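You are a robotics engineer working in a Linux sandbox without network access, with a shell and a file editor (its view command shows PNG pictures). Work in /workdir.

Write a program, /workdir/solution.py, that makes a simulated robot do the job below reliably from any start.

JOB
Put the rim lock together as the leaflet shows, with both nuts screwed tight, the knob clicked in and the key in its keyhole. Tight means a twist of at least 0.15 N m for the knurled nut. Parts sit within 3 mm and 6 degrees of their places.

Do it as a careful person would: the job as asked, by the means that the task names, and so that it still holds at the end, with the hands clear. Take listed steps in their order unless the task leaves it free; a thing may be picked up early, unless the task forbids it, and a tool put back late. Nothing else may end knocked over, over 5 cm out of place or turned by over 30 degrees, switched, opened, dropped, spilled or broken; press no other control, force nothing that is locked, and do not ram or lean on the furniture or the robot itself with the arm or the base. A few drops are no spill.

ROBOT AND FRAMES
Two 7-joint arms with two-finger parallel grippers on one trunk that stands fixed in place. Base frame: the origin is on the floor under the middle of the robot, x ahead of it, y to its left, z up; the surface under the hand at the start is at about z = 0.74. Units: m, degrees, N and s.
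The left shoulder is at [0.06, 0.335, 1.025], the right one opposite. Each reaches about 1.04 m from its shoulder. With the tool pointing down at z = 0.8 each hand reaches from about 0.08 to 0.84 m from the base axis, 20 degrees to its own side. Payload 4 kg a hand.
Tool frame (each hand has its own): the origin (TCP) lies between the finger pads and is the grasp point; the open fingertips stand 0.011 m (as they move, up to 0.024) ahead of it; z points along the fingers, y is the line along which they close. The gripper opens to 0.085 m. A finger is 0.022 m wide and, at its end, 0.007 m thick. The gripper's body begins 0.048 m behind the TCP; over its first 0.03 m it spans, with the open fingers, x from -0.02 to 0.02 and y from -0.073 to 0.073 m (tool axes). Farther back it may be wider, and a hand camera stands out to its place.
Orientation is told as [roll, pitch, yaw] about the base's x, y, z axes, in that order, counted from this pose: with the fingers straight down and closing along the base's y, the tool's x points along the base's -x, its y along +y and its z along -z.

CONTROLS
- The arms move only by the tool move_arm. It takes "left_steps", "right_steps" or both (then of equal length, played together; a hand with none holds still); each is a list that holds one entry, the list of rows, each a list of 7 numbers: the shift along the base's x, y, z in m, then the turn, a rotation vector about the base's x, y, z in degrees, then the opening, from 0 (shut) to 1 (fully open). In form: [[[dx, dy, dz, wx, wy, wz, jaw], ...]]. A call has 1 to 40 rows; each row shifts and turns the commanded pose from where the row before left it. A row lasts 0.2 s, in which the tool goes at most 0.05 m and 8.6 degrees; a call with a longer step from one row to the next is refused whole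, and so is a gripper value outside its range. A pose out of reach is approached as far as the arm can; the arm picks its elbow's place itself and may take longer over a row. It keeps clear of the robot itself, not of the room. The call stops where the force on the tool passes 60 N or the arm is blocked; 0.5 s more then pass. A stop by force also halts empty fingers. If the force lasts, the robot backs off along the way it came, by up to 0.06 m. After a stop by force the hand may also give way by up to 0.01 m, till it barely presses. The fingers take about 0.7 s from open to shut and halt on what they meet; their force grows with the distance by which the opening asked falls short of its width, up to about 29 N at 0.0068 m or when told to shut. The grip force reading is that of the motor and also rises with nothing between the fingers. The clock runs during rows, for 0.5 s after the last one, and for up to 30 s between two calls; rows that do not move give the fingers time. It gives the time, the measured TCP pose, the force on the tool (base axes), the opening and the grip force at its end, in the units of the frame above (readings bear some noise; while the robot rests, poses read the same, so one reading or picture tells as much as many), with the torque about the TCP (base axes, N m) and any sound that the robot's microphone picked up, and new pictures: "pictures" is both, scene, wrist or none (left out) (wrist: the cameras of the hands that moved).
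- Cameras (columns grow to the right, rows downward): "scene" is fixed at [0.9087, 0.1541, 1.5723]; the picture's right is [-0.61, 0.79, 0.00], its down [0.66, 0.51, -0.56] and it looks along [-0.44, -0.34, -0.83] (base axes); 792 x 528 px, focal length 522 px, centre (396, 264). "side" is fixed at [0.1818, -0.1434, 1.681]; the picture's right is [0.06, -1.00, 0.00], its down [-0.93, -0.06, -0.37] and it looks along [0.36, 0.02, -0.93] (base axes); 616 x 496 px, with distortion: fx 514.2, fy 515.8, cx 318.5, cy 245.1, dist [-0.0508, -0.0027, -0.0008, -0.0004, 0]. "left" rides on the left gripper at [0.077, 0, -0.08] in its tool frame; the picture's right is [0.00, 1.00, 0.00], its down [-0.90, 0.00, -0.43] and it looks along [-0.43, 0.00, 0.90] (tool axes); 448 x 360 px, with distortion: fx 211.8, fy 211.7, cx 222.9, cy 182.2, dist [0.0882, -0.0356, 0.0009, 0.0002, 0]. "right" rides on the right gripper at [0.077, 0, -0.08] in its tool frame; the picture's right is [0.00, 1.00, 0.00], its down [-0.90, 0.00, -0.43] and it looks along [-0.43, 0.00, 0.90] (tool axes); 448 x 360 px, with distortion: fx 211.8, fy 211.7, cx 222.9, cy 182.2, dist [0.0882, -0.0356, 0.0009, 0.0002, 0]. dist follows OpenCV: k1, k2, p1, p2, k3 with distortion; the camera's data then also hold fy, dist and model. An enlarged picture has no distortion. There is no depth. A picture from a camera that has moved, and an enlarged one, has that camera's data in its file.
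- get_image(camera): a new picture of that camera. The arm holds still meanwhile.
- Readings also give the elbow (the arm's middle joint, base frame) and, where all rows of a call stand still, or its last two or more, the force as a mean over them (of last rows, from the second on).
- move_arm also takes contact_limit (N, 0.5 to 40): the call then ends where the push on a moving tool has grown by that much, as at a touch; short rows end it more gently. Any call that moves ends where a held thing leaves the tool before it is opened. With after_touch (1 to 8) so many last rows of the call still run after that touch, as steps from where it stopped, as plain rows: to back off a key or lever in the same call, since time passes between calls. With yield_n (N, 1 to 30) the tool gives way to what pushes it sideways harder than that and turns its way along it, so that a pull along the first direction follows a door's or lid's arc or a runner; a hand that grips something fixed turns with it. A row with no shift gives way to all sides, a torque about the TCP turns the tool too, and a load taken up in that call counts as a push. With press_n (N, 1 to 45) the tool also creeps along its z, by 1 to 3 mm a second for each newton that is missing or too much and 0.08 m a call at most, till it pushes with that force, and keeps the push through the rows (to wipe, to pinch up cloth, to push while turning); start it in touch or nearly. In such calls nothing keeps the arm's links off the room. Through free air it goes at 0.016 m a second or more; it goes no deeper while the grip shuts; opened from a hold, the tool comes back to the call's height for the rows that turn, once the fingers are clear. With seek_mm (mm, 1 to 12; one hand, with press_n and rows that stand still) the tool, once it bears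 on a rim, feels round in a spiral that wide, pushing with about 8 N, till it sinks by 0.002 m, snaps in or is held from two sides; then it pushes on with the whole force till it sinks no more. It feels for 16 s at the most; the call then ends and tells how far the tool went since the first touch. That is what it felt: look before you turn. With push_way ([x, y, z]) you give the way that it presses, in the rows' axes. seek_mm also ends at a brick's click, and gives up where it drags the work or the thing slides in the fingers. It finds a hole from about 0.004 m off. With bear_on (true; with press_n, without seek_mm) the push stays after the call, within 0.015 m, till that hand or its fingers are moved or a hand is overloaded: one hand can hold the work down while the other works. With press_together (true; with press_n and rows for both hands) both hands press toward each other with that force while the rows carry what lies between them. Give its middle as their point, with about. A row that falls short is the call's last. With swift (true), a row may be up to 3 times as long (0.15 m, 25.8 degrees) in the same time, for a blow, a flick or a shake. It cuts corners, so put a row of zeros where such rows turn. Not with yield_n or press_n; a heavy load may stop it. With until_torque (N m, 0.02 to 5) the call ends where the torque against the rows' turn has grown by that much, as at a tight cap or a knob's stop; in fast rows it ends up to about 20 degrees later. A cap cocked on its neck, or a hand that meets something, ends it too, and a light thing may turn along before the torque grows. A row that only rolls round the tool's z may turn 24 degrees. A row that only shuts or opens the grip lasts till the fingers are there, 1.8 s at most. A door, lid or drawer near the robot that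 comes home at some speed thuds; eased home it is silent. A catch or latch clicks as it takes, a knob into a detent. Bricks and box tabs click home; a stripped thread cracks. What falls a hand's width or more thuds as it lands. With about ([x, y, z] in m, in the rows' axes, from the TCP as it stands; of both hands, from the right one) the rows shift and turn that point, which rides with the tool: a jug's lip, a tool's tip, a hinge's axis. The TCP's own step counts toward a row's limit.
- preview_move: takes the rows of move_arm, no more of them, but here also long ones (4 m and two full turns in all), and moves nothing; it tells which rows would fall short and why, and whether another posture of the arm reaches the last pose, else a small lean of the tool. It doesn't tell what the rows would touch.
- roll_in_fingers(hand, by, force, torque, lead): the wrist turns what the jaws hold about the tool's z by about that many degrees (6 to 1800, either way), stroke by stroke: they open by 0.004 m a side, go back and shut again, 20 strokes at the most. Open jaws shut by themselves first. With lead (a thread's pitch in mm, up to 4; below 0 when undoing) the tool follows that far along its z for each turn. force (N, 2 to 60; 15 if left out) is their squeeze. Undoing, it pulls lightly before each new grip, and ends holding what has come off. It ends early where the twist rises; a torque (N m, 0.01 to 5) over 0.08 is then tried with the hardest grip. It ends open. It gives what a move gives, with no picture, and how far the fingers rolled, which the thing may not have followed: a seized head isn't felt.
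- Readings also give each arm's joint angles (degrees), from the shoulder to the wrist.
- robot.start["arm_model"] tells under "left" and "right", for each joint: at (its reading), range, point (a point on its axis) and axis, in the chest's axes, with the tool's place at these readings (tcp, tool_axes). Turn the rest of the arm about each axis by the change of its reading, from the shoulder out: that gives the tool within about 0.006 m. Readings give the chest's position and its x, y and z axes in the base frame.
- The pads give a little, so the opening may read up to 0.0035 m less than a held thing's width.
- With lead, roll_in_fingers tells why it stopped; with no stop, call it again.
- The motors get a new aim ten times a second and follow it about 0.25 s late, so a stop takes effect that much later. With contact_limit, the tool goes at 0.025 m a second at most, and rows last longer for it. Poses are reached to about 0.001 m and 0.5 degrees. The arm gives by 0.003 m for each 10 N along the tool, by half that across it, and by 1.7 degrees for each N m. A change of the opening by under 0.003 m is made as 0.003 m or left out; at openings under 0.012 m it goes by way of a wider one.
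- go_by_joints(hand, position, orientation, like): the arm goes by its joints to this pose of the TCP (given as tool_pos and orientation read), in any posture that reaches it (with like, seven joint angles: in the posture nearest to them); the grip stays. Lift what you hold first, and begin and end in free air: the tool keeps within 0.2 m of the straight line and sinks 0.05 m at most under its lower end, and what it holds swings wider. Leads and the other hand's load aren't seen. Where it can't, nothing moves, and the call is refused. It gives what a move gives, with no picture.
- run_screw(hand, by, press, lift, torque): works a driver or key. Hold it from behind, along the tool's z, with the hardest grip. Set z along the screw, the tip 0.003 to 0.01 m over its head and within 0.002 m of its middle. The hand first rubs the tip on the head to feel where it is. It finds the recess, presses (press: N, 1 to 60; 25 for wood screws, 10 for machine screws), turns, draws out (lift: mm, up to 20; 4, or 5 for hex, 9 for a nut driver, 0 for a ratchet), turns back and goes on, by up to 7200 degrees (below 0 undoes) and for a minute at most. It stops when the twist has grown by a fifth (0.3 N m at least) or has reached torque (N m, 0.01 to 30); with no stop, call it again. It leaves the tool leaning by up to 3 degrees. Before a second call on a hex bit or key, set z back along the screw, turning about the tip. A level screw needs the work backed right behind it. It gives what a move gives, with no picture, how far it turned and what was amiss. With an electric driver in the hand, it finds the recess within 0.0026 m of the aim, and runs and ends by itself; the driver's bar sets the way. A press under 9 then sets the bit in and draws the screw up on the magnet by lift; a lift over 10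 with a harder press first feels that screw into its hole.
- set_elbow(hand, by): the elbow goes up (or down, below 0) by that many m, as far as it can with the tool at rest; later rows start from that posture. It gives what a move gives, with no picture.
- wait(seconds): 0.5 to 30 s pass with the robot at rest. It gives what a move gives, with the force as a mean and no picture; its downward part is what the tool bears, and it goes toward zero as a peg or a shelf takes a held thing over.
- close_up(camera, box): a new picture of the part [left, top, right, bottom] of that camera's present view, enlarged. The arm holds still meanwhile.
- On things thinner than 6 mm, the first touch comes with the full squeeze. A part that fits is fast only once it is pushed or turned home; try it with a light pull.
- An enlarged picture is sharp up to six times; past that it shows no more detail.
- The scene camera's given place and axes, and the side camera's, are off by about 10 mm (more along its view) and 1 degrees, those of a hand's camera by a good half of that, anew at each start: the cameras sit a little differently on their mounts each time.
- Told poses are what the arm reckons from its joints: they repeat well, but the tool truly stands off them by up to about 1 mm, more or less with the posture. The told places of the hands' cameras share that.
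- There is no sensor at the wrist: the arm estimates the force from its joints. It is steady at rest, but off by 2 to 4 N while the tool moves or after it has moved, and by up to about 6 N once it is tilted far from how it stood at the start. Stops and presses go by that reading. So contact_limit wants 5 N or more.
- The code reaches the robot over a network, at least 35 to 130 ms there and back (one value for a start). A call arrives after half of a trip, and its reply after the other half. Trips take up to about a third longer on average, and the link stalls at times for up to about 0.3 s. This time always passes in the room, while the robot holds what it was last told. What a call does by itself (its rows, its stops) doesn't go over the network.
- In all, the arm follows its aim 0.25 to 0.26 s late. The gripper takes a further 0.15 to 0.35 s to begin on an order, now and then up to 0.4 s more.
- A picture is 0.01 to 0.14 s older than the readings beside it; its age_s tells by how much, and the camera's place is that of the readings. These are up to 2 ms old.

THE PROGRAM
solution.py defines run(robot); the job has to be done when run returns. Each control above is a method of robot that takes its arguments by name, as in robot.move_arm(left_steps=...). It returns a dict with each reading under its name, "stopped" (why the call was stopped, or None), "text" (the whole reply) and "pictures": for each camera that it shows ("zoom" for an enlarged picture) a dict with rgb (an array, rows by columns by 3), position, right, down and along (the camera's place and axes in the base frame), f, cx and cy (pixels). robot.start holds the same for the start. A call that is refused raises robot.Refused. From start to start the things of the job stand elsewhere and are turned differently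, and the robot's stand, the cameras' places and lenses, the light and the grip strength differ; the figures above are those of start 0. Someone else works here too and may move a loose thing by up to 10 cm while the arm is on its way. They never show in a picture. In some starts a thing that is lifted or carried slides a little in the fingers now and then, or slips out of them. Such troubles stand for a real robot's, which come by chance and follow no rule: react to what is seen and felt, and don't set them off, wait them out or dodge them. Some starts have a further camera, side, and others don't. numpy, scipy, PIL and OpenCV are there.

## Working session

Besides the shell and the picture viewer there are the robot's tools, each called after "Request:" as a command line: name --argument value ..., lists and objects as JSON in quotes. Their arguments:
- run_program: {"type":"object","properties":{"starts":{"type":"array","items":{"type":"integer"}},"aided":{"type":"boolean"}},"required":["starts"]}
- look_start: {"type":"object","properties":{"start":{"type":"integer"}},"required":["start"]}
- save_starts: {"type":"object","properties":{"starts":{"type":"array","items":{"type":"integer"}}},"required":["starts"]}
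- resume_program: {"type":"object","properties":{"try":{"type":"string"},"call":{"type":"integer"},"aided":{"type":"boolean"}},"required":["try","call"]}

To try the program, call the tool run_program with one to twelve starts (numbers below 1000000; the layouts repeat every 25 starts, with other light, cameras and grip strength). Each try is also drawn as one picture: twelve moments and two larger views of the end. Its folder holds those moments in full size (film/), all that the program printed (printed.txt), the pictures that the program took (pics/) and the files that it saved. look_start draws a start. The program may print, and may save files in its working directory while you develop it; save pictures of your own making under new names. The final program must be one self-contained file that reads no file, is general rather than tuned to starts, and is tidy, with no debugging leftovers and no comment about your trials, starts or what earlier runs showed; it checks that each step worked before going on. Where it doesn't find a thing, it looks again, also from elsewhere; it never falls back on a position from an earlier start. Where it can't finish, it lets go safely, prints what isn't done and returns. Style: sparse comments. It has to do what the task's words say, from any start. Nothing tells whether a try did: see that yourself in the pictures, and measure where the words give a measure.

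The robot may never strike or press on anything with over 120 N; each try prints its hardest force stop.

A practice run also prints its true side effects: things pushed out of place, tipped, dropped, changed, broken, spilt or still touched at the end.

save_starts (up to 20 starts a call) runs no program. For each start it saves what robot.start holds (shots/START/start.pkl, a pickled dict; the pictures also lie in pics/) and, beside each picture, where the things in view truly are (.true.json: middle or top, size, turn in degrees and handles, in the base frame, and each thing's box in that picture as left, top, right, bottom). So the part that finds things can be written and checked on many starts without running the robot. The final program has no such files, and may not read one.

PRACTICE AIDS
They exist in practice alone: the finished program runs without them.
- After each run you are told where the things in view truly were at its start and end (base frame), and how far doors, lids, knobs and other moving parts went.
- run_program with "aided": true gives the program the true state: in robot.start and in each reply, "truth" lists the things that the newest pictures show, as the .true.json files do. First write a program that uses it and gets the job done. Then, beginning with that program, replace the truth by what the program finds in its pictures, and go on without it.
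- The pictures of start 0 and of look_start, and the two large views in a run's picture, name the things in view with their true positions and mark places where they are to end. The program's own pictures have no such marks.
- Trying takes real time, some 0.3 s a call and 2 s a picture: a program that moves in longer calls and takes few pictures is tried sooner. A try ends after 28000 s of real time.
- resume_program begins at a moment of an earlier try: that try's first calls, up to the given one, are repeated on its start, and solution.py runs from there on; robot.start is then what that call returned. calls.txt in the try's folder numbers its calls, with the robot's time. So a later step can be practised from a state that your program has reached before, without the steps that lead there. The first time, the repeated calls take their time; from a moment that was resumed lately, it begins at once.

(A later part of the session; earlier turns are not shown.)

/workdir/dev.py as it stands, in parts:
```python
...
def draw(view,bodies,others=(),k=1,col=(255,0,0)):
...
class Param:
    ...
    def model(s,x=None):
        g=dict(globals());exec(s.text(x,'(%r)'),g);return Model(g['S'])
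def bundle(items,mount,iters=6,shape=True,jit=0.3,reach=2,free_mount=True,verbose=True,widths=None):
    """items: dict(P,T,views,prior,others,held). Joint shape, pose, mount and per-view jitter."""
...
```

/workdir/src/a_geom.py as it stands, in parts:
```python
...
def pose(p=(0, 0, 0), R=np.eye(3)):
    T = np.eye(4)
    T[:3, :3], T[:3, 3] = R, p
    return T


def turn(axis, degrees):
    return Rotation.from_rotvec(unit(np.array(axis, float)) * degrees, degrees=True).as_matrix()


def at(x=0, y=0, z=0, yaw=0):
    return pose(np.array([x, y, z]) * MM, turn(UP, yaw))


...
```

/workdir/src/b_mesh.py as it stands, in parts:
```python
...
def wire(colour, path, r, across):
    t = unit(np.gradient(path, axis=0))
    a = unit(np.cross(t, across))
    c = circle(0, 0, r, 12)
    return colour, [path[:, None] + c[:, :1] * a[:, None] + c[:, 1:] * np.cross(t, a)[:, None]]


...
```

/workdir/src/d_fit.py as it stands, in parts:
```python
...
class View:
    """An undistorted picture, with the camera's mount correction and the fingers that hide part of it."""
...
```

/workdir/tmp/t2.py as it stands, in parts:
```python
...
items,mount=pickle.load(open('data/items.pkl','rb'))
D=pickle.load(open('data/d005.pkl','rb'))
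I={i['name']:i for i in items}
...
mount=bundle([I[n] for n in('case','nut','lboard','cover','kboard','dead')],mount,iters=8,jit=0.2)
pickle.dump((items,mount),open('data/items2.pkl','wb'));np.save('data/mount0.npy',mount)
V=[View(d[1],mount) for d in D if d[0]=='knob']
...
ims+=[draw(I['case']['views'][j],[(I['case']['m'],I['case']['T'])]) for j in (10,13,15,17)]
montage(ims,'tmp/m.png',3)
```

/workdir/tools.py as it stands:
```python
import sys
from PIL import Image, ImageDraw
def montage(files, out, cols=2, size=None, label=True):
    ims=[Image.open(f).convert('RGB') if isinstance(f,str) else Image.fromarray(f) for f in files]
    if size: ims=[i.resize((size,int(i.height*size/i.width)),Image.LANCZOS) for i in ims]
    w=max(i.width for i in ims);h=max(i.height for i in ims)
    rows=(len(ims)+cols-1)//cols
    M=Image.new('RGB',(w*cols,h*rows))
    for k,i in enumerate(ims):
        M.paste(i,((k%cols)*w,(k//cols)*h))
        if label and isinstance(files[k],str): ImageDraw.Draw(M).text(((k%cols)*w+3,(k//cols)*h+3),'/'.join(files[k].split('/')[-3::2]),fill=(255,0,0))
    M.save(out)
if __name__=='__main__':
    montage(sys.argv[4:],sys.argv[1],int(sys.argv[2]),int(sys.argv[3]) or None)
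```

View /workdir/tmp/m3.png

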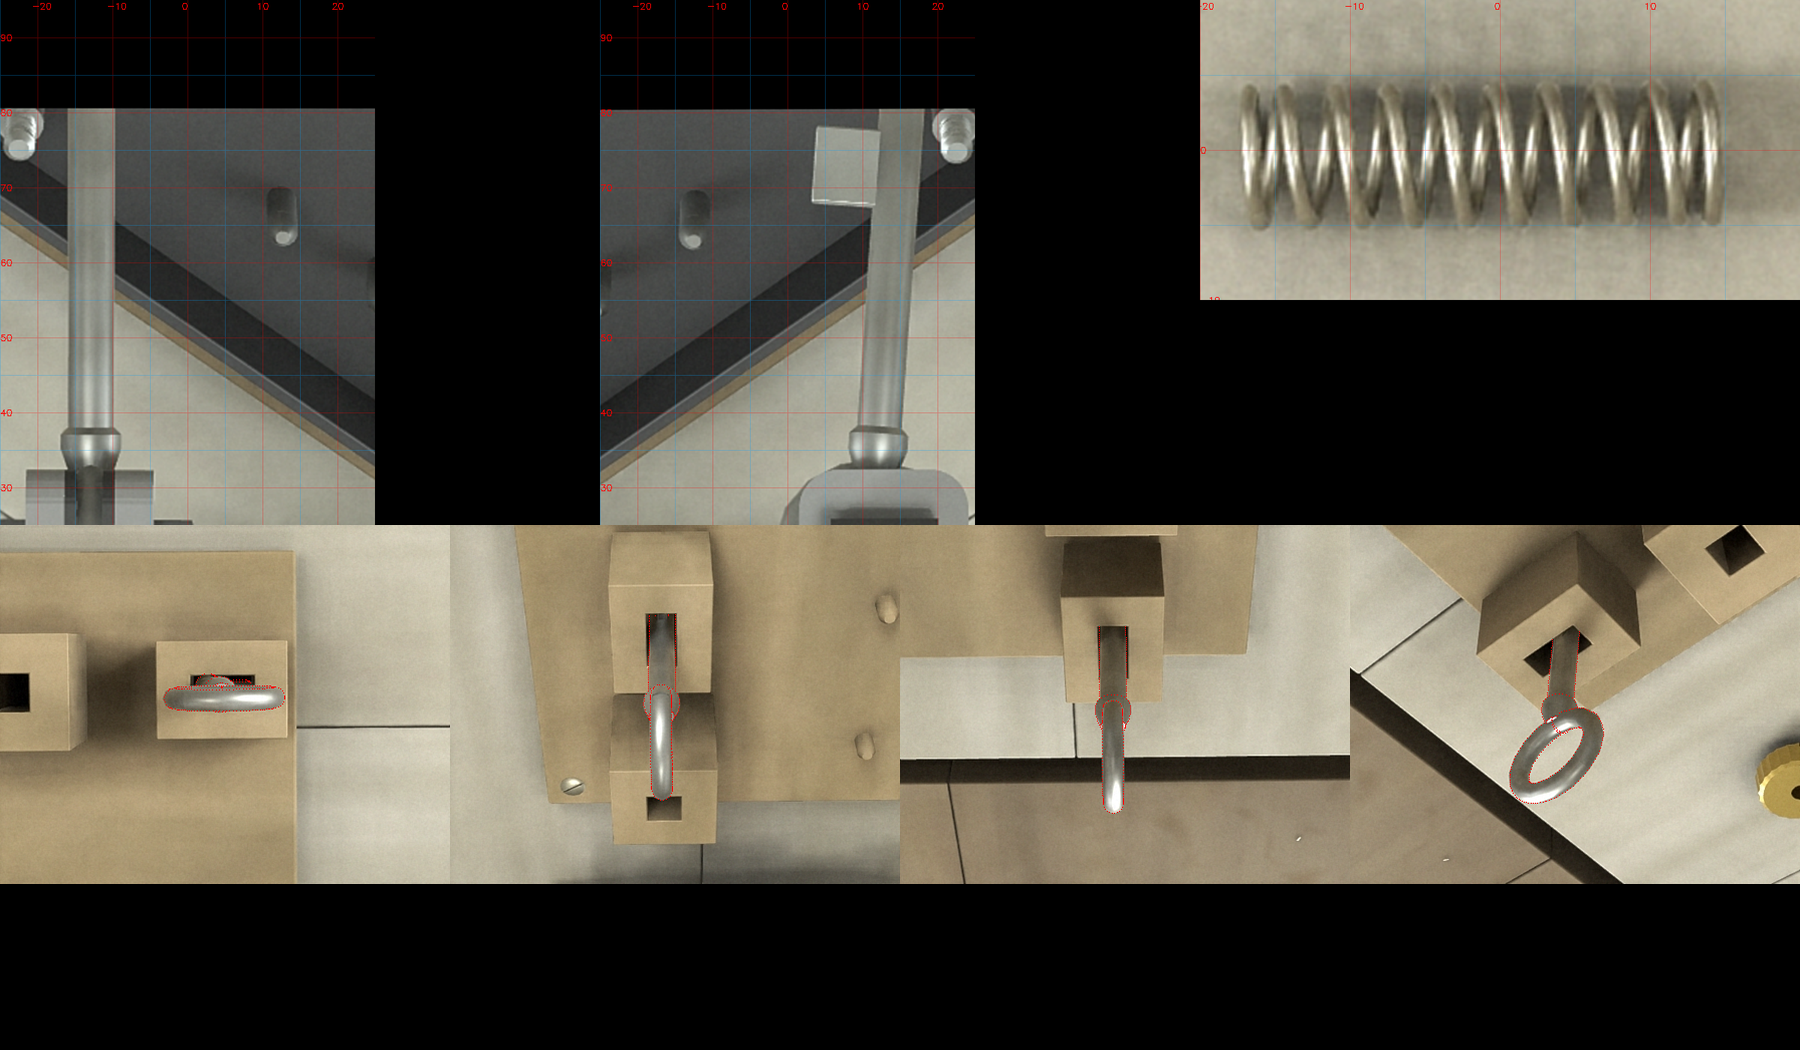

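```bash
cd /workdir; tail -45 solution.py; cut -c1-200 runs/007_start0/printed.txt | head -90
```

```text
    sg=1 if hand=='right' else -1
    w=p-0.31*R[:,2]-c.pt[1]
    az=sg*np.degrees(np.arctan2(w[1],w[0]))
    yaw=sg*np.degrees(np.arctan2(-R[1,0],-R[0,0]))
    q7=(180-az+yaw+180)%360-180
    return c.ik(np.array(p),R,[az,45,0,70,0,65,np.clip(q7,-170,170)])
def jview(arm,target,dist,yaw,tilt,roll=0):
    R=ori(yaw,tilt,roll)
    p=np.array(target)-R@(CAM+ALONG*dist)
    return jgo(arm,p,R)
def jgo(arm,p,R):
    p=np.array(p,float)
    q,e=posture(arm.c,arm.hand,p,R)
    o=Rot.from_matrix(R@R0.T).as_euler('xyz',degrees=True)
    t=arm.last.get('clock',0)
    try:
        r=arm.read(arm.robot.go_by_joints(hand=arm.hand,position=list(p),orientation=list(o),like=list(q)))
        pass
    except arm.robot.Refused as x:
        print('refused',p.round(3),o.round(1),q.round(0),e,x);return False
    return True
def run(robot):
    L=Arm(robot,'left');A=Arm(robot,'right')
    for a in (L,A):a.c=Chain(robot.start,a.hand)
    jgo(L,[0.25,0.6,1.08],ori(-90))
    jgo(A,A.p,ori(-90))
    p0=np.array([0.55,-0.25,0.85]);jgo(A,p0,ori(-90))
    def mv(rows,**k):
        t=A.last['clock']
        r=A.read(robot.move_arm(right_steps=[[list(np.array(x[:3])/1000)+list(x[3:6] if len(x)>3 else [0,0,0])+[A.jaw] for x in rows]],pictures='none',**k))
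        print(rows[0],len(rows),k,((A.p-p0)*1000).round(1),r['right_orientation'],A.f,A.w,r['stopped'],round(r['clock']-t,1));return r
    print((A.p-p0)*1000)
    mv([[0,0,0]]);mv([[0,0,0]]*3)
    for d in ([0.3,0,0],[0.3,0,0],[0.3,0,0],[-0.3,0,0],[-0.3,0,0],[-0.3,0,0],[0,.3,0],[0,.3,0],[0,.3,0],[0,-.3,0],[0,-.3,0],[0,-.3,0],[0,0,0,0,0,.3],[0,0,0,0,0,.3],[0,0,0,0,0,-.6],[0,0,-10],[0,0,-10],[0,0,20],[30,0,0],[-30,0,0]):mv([d])
    A.jaw=0.1
    mv([[0,0,-20]]*3)
    mv([[0,0,-2]]*20,contact_limit=6)
    print(A.last['text'])
    mv([[0,0,0]]*3);mv([[0,0,-1]]);mv([[0,0,-1]]);mv([[0,0,1]]);mv([[0,0,1]]);mv([[0,0,1]]);mv([[0,0,5]])
    mv([[0,0,-1]]*10,contact_limit=5)
    mv([[0,0,5]])
    mv([[0,0,0]]*3,press_n=8);mv([[0,0,0]]*10,press_n=8);mv([[0,0,0]]*3)
    mv([[0,0,20]])
    for j in (0.3,0.28,0.25,0.2,0.18,0.15,0.12,0.1,0.05,0.1,0.15,0.2,0.6,0.7):
        A.jaw=j;print(j,end=' ');mv([[0,0,0]])
[-0.4  0.2  0.1]
[0, 0, 0] 1 {} [-0.4  0.   0.4] [0.1, 0.1, -90.0] [ 1.1 -0.4  0.9] 0.0853 None 0.8
[0, 0, 0] 3 {} [-0.4  0.   0.3] [0.1, 0.1, -90.0] [ 1.1 -0.5  1. ] 0.0853 None 1.1
[0.3, 0, 0] 1 {} [ 1.1 -0.4  0.1] [0.1, 0.1, -90.0] [ 1.4 -0.7  0.6] 0.0853 None 0.8
[0.3, 0, 0] 1 {} [ 0.9 -0.4  0. ] [0.1, 0.1, -90.0] [ 1.3 -0.7  0.6] 0.0853 None 0.8
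[0.3, 0, 0] 1 {} [ 1.  -0.4  0.1] [0.1, 0.1, -90.0] [ 1.3 -0.7  0.6] 0.0853 None 0.8
[-0.3, 0, 0] 1 {} [ 1.  -0.4  0.1] [0.1, 0.1, -90.0] [ 1.3 -0.7  0.6] 0.0853 None 0.8
[-0.3, 0, 0] 1 {} [ 1.  -0.4  0.1] [0.1, 0.1, -90.0] [ 1.3 -0.6  0.6] 0.0853 None 0.8
[-0.3, 0, 0] 1 {} [0.2 0.  0.3] [0.2, 0.1, -90.0] [1.7 0.  1.1] 0.0853 None 0.8
[0, 0.3, 0] 1 {} [ 0.1 -0.2 -0.1] [0.1, 0.1, -90.0] [1.3 0.  0.8] 0.0853 None 0.7
[0, 0.3, 0] 1 {} [ 0.1 -0.2 -0.1] [0.1, 0.1, -90.0] [1.3 0.1 0.7] 0.0853 None 0.8
[0, 0.3, 0] 1 {} [0.1 1.3 0. ] [0.1, 0.1, -90.0] [ 1.  -0.5  0.6] 0.0853 None 0.8
[0, -0.3, 0] 1 {} [ 0.   1.2 -0.1] [0.1, 0.1, -90.0] [ 1.1 -0.5  0.7] 0.0853 None 0.8
[0, -0.3, 0] 1 {} [-0.2 -0.3  0. ] [0.1, 0.1, -90.0] [ 1.7 -0.1  0.6] 0.0853 None 0.8
[0, -0.3, 0] 1 {} [-0.1 -0.2  0.1] [0.1, 0.1, -90.0] [ 1.8 -0.1  0.6] 0.0853 None 0.8
[0, 0, 0, 0, 0, 0.3] 1 {} [-0.2 -0.2  0. ] [0.1, 0.1, -90.0] [ 1.8 -0.1  0.6] 0.0853 None 0.8
[0, 0, 0, 0, 0, 0.3] 1 {} [-0.1 -0.2  0.1] [0.1, 0.1, -89.5] [1.4 0.2 0.8] 0.0853 None 0.7
[0, 0, 0, 0, 0, -0.6] 1 {} [-0.2 -0.1  0. ] [0.1, 0.1, -90.0] [1.8 0.2 0.5] 0.0853 None 0.8
[0, 0, -10] 1 {} [ -0.3  -0.1 -10.2] [0.1, 0.1, -90.0] [-0.1  0.   1. ] 0.0853 None 0.8
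[0, 0, -10] 1 {} [ -0.6  -0.2 -20.2] [0.1, 0.1, -90.0] [ 0.7 -0.3  2.2] 0.0853 None 0.8
[0, 0, 20] 1 {} [-0.6  0.1 -0.3] [0.2, 0.1, -90.0] [0.7 0.7 0.2] 0.0853 None 0.8
[30, 0, 0] 1 {} [30.5 -0.2  0.5] [0.0, 0.1, -90.0] [ 0.8 -0.1  1.7] 0.0853 None 0.8
[-30, 0, 0] 1 {} [-0.2  0.2  0.6] [0.3, 0.1, -90.0] [ 0.3 -0.1  1.2] 0.0853 None 0.7
[0, 0, -20] 3 {} [ -0.4   0.  -59.8] [0.1, 0.1, -90.0] [0.9 0.1 0.6] 0.0097 None 1.7
[0, 0, -2] 20 {'contact_limit': 6} [  0.3  -0.3 -77.9] [0.1, 0.1, -90.0] [ 1.9 -0.5  1.9] 0.0097 stopped in row 12 (right hand): the force on the tool changed by as much as was asked; the commanded po
clock: 40.5
left_tool_pos: [0.2501, 0.5998, 1.0797]
left_orientation: [-0.3, 0.1, -89.9]
left_ft_force: [-1.5, -1.1, 0.8]
left_torque: [-0.15, -0.23, -0.06]
left_grip_width: 0.0853
left_grip_force: 0.0
left_joint angles: [-48.4, 2.7, 6.7, 97.5, -0.1, 79.9, -34.9]
left_elbow: [0.0699, 0.3488, 1.445]
right_tool_pos: [0.5503, -0.2503, 0.7721]
right_orientation: [0.1, 0.1, -90.0]
right_ft_force: [1.9, -0.5, 1.9]
right_torque: [0.02, 0.27, 0.12]
right_grip_width: 0.0097
right_grip_force: 0.0
right_joint angles: [8.2, 44.7, -1.2, 95.7, 1.2, 39.5, 80.0]
right_elbow: [0.3539, -0.2929, 1.324]
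right joints allow a turn about the tool's z of: [310.0, -140.0]
chest position: [0.0, -0.0, 1.0247]
chest axes: [[1.0, 0.0, 0.0], [0.0, 1.0, 0.0], [0.0, 0.0, 1.0]]
stopped in row 12 (right hand): the force on the tool changed by as much as was asked; the commanded pose now lies on the row's line, as far along as the tool got
[0, 0, 0] 3 {} [  0.3  -0.3 -77.9] [0.1, 0.1, -90.0] [ 2.1 -0.6  1.4] 0.0097 None 1.2
[0, 0, -1] 1 {} [  0.4  -0.3 -77.9] [0.1, 0.1, -90.0] [ 1.6 -0.7  3.7] 0.0097 None 0.8
[0, 0, -1] 1 {} [  0.4  -0.2 -78. ] [0.2, 0.1, -90.0] [ 1.  -0.8  5.7] 0.0097 None 0.7
[0, 0, 1] 1 {} [  0.4  -0.3 -77.9] [0.1, 0.1, -90.0] [ 1.4 -0.8  4.2] 0.0097 None 0.8
[0, 0, 1] 1 {} [  0.3  -0.3 -77.9] [0.1, 0.1, -90.0] [ 2.1 -0.6  1.8] 0.0097 None 0.8
[0, 0, 1] 1 {} [  0.3  -0.2 -77. ] [0.1, 0.1, -90.0] [ 1.8 -0.8  1.3] 0.0097 None 0.8
[0, 0, 5] 1 {} [ -0.2  -0.5 -71.8] [0.1, 0.1, -90.0] [1.1 0.5 0.8] 0.0097 None 0.8
[0, 0, -1] 10 {'contact_limit': 5} [  0.1  -0.1 -77.9] [0.1, 0.1, -90.0] [0.6 0.4 3.3] 0.0097 stopped in row 9 (right hand): the force on the tool changed by as much as was asked; the commanded pose n
[0, 0, 5] 1 {} [  0.1  -0.1 -72.6] [0.1, 0.1, -90.0] [1.2 0.5 1.4] 0.0097 None 0.8
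[0, 0, 0] 3 {'press_n': 8} [  0.4  -0.1 -78. ] [0.1, 0.1, -90.0] [1.4 0.3 2.8] 0.0097 None 1.2
[0, 0, 0] 10 {'press_n': 8} [  0.8   0.1 -78.2] [0.2, 0.0, -90.0] [1.4 0.1 8.5] 0.0076 None 3.1
[0, 0, 0] 3 {} [  0.8   0.1 -78.2] [0.2, 0.0, -90.1] [1.3 0.1 8.3] 0.0076 None 1.2
[0, 0, 20] 1 {} [ -0.4  -0.3 -62.3] [0.2, 0.0, -90.1] [1.6 0.4 0.4] 0.0076 None 0.8
0.3 [0, 0, 0] 1 {} [  0.1  -0.2 -62. ] [0.3, 0.0, -90.1] [1.8 0.3 0.5] 0.0256 None 1.1
0.28 [0, 0, 0] 1 {} [  0.1  -0.1 -61.9] [0.3, 0.0, -90.1] [1.9 0.3 0.5] 0.0229 None 1.3
0.25 [0, 0, 0] 1 {} [  0.1  -0.2 -61.9] [0.3, 0.0, -90.1] [1.9 0.2 0.5] 0.0229 None 0.8
0.2 [0, 0, 0] 1 {} [  0.1  -0.1 -61.9] [0.3, 0.0, -90.1] [1.9 0.2 0.5] 0.0168 None 1.2
0.18 [0, 0, 0] 1 {} [  0.1  -0.1 -61.9] [0.3, 0.0, -90.1] [1.9 0.3 0.5] 0.0168 None 0.8
0.15 [0, 0, 0] 1 {} [  0.2  -0.2 -61.9] [0.3, 0.0, -90.1] [1.9 0.3 0.5] 0.0128 None 1.3
0.12 [0, 0, 0] 1 {} [  0.1  -0.1 -61.9] [0.3, 0.0, -90.1] [1.9 0.3 0.5] 0.0105 None 1.2
0.1 [0, 0, 0] 1 {} [  0.1  -0.2 -61.9] [0.3, 0.0, -90.1] [1.9 0.3 0.4] 0.0088 None 1.7
0.05 [0, 0, 0] 1 {} [  0.1  -0.1 -61.9] [0.3, 0.0, -90.1] [1.9 0.3 0.4] 0.0048 None 1.6
0.1 [0, 0, 0] 1 {} [  0.1  -0.1 -61.9] [0.3, 0.0, -90.1] [1.9 0.3 0.4] 0.0076 None 1.2
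0.15 [0, 0, 0] 1 {} [  0.1  -0.2 -61.9] [0.3, 0.0, -90.1] [1.9 0.3 0.4] 0.0128 None 1.0
0.2 [0, 0, 0] 1 {} [  0.1  -0.1 -61.9] [0.3, 0.0, -90.1] [1.8 0.3 0.4] 0.0168 None 1.2
0.6 [0, 0, 0] 1 {} [  0.1  -0.2 -61.9] [0.3, 0.0, -90.1] [1.9 0.3 0.4] 0.0517 None 1.2
0.7 [0, 0, 0] 1 {} [  0.1  -0.1 -61.9] [0.3, 0.0, -90.1] [1.9 0.3 0.3] 0.0596 None 1.2
```

```bash
cd /workdir; cat > tmp/t.py <<'E'
from dev import *
D=pickle.load(open('data/d005.pkl','rb'))
M=np.load('data/mount0.npy')
print({k:v for k,v in D[58][1].items() if k!='rgb'})
st=pickle.load(open('shots/0/start.pkl','rb'));print({k:v for k,v in st['pictures']['left'].items() if k!='rgb'})
P=Param('''n=~9.8;e=~0.9;a=np.linspace(-n/2,n/2,160)
z=np.interp(a,[-n/2,e-n/2,n/2-e,n/2],np.array([-1,-1,1,1])*np.array([1,0,0,1])*(~15.6)+np.array([0,-1,1,0])*(n/2-e)*~3.53)
S=[wire(STEEL,np.c_[(~4.4)*np.cos(a*2*np.pi),4.4*np.sin(a*2*np.pi),z],~0.6,[0,0,1])]''')
import time
V=[View(D[i][1],M) for i in (5,6,7,8,9)]
T0=at(717,-184,745,94)@pose(R=turn([0,1,0],90))
for hand in (1,-1):
  P2=Param(P.src.replace('4.4*np.sin',f'{hand}*4.4*np.sin'));m=P2.model();print(len(m.points))
  t=time.time()
  R=[fit(m,T0@at(-0,0,-1,yaw=r),V[:3],[1,1,.5,2,2,2]) for r in range(0,360,45)]
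  print([round(r[1],2) for r in R],time.time()-t)
  if hand==1 or max(r[1] for r in R)>best[1]:best=max(R,key=lambda x:x[1]);PB=P2
it=dict(P=PB,T=best[0],views=V,prior=[1,1,1,10,10,10],name='spring')
bundle([it],M,iters=6,free_mount=False,reach=1.5)
print(it['P'].x)
T=it['T']
montage([draw(v,[(it['m'],T)],k=3)[250:850,330:1000] for v in V],'tmp/m.png',3)
E
./py tmp/t.py
```

```text
{'position': array([ 0.618, -0.126,  0.975]), 'right': array([ 0.002, -1.   ,  0.002]), 'down': array([-0.998, -0.002,  0.062]), 'along': array([-0.062, -0.002, -0.998]), 'f': 1271.9, 'cx': -57.6, 'cy': 39.0, 'age_s': 0.024}
{'position': array([0.449, 0.132, 1.113]), 'right': array([-0.001,  1.   ,  0.001]), 'down': array([0.903, 0.   , 0.43 ]), 'along': array([ 0.43 ,  0.001, -0.903]), 'f': 211.8, 'cx': 222.9, 'cy': 182.2, 'fy': 211.7, 'dist': array([ 0.088, -0.036,  0.001,  0.   ,  0.   ]), 'model': 'radial', 'age_s': 0.043}
6857
[np.float64(0.71), np.float64(0.68), np.float64(0.67), np.float64(0.65), np.float64(0.64), np.float64(0.63), np.float64(0.67), np.float64(0.69)] 1.8556506633758545
6857
[np.float64(0.5), np.float64(0.55), np.float64(0.53), np.float64(0.53), np.float64(0.54), np.float64(0.54), np.float64(0.52), np.float64(0.52)] 1.8324289321899414
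mount [ 1.248  2.559 -3.571  0.08   0.378  0.154] jit [0.083 0.158 0.028]
# spring score 0.75 [ 717.354 -185.402  744.887] yaw -179.83 lean 89.74 weak []
n=~9.8;e=~0.7;a=np.linspace(-n/2,n/2,160)
z=np.interp(a,[-n/2,e-n/2,n/2-e,n/2],np.array([-1,-1,1,1])*np.array([1,0,0,1])*(~15.6)+np.array([0,-1,1,0])*(n/2-e)*~3.5)
S=[wire(STEEL,np.c_[(~4.4)*np.cos(a*2*np.pi),1*4.4*np.sin(a*2*np.pi),z],~0.5,[0,0,1])]
[ 9.804  0.709 15.565  3.513  4.378  0.514]
```

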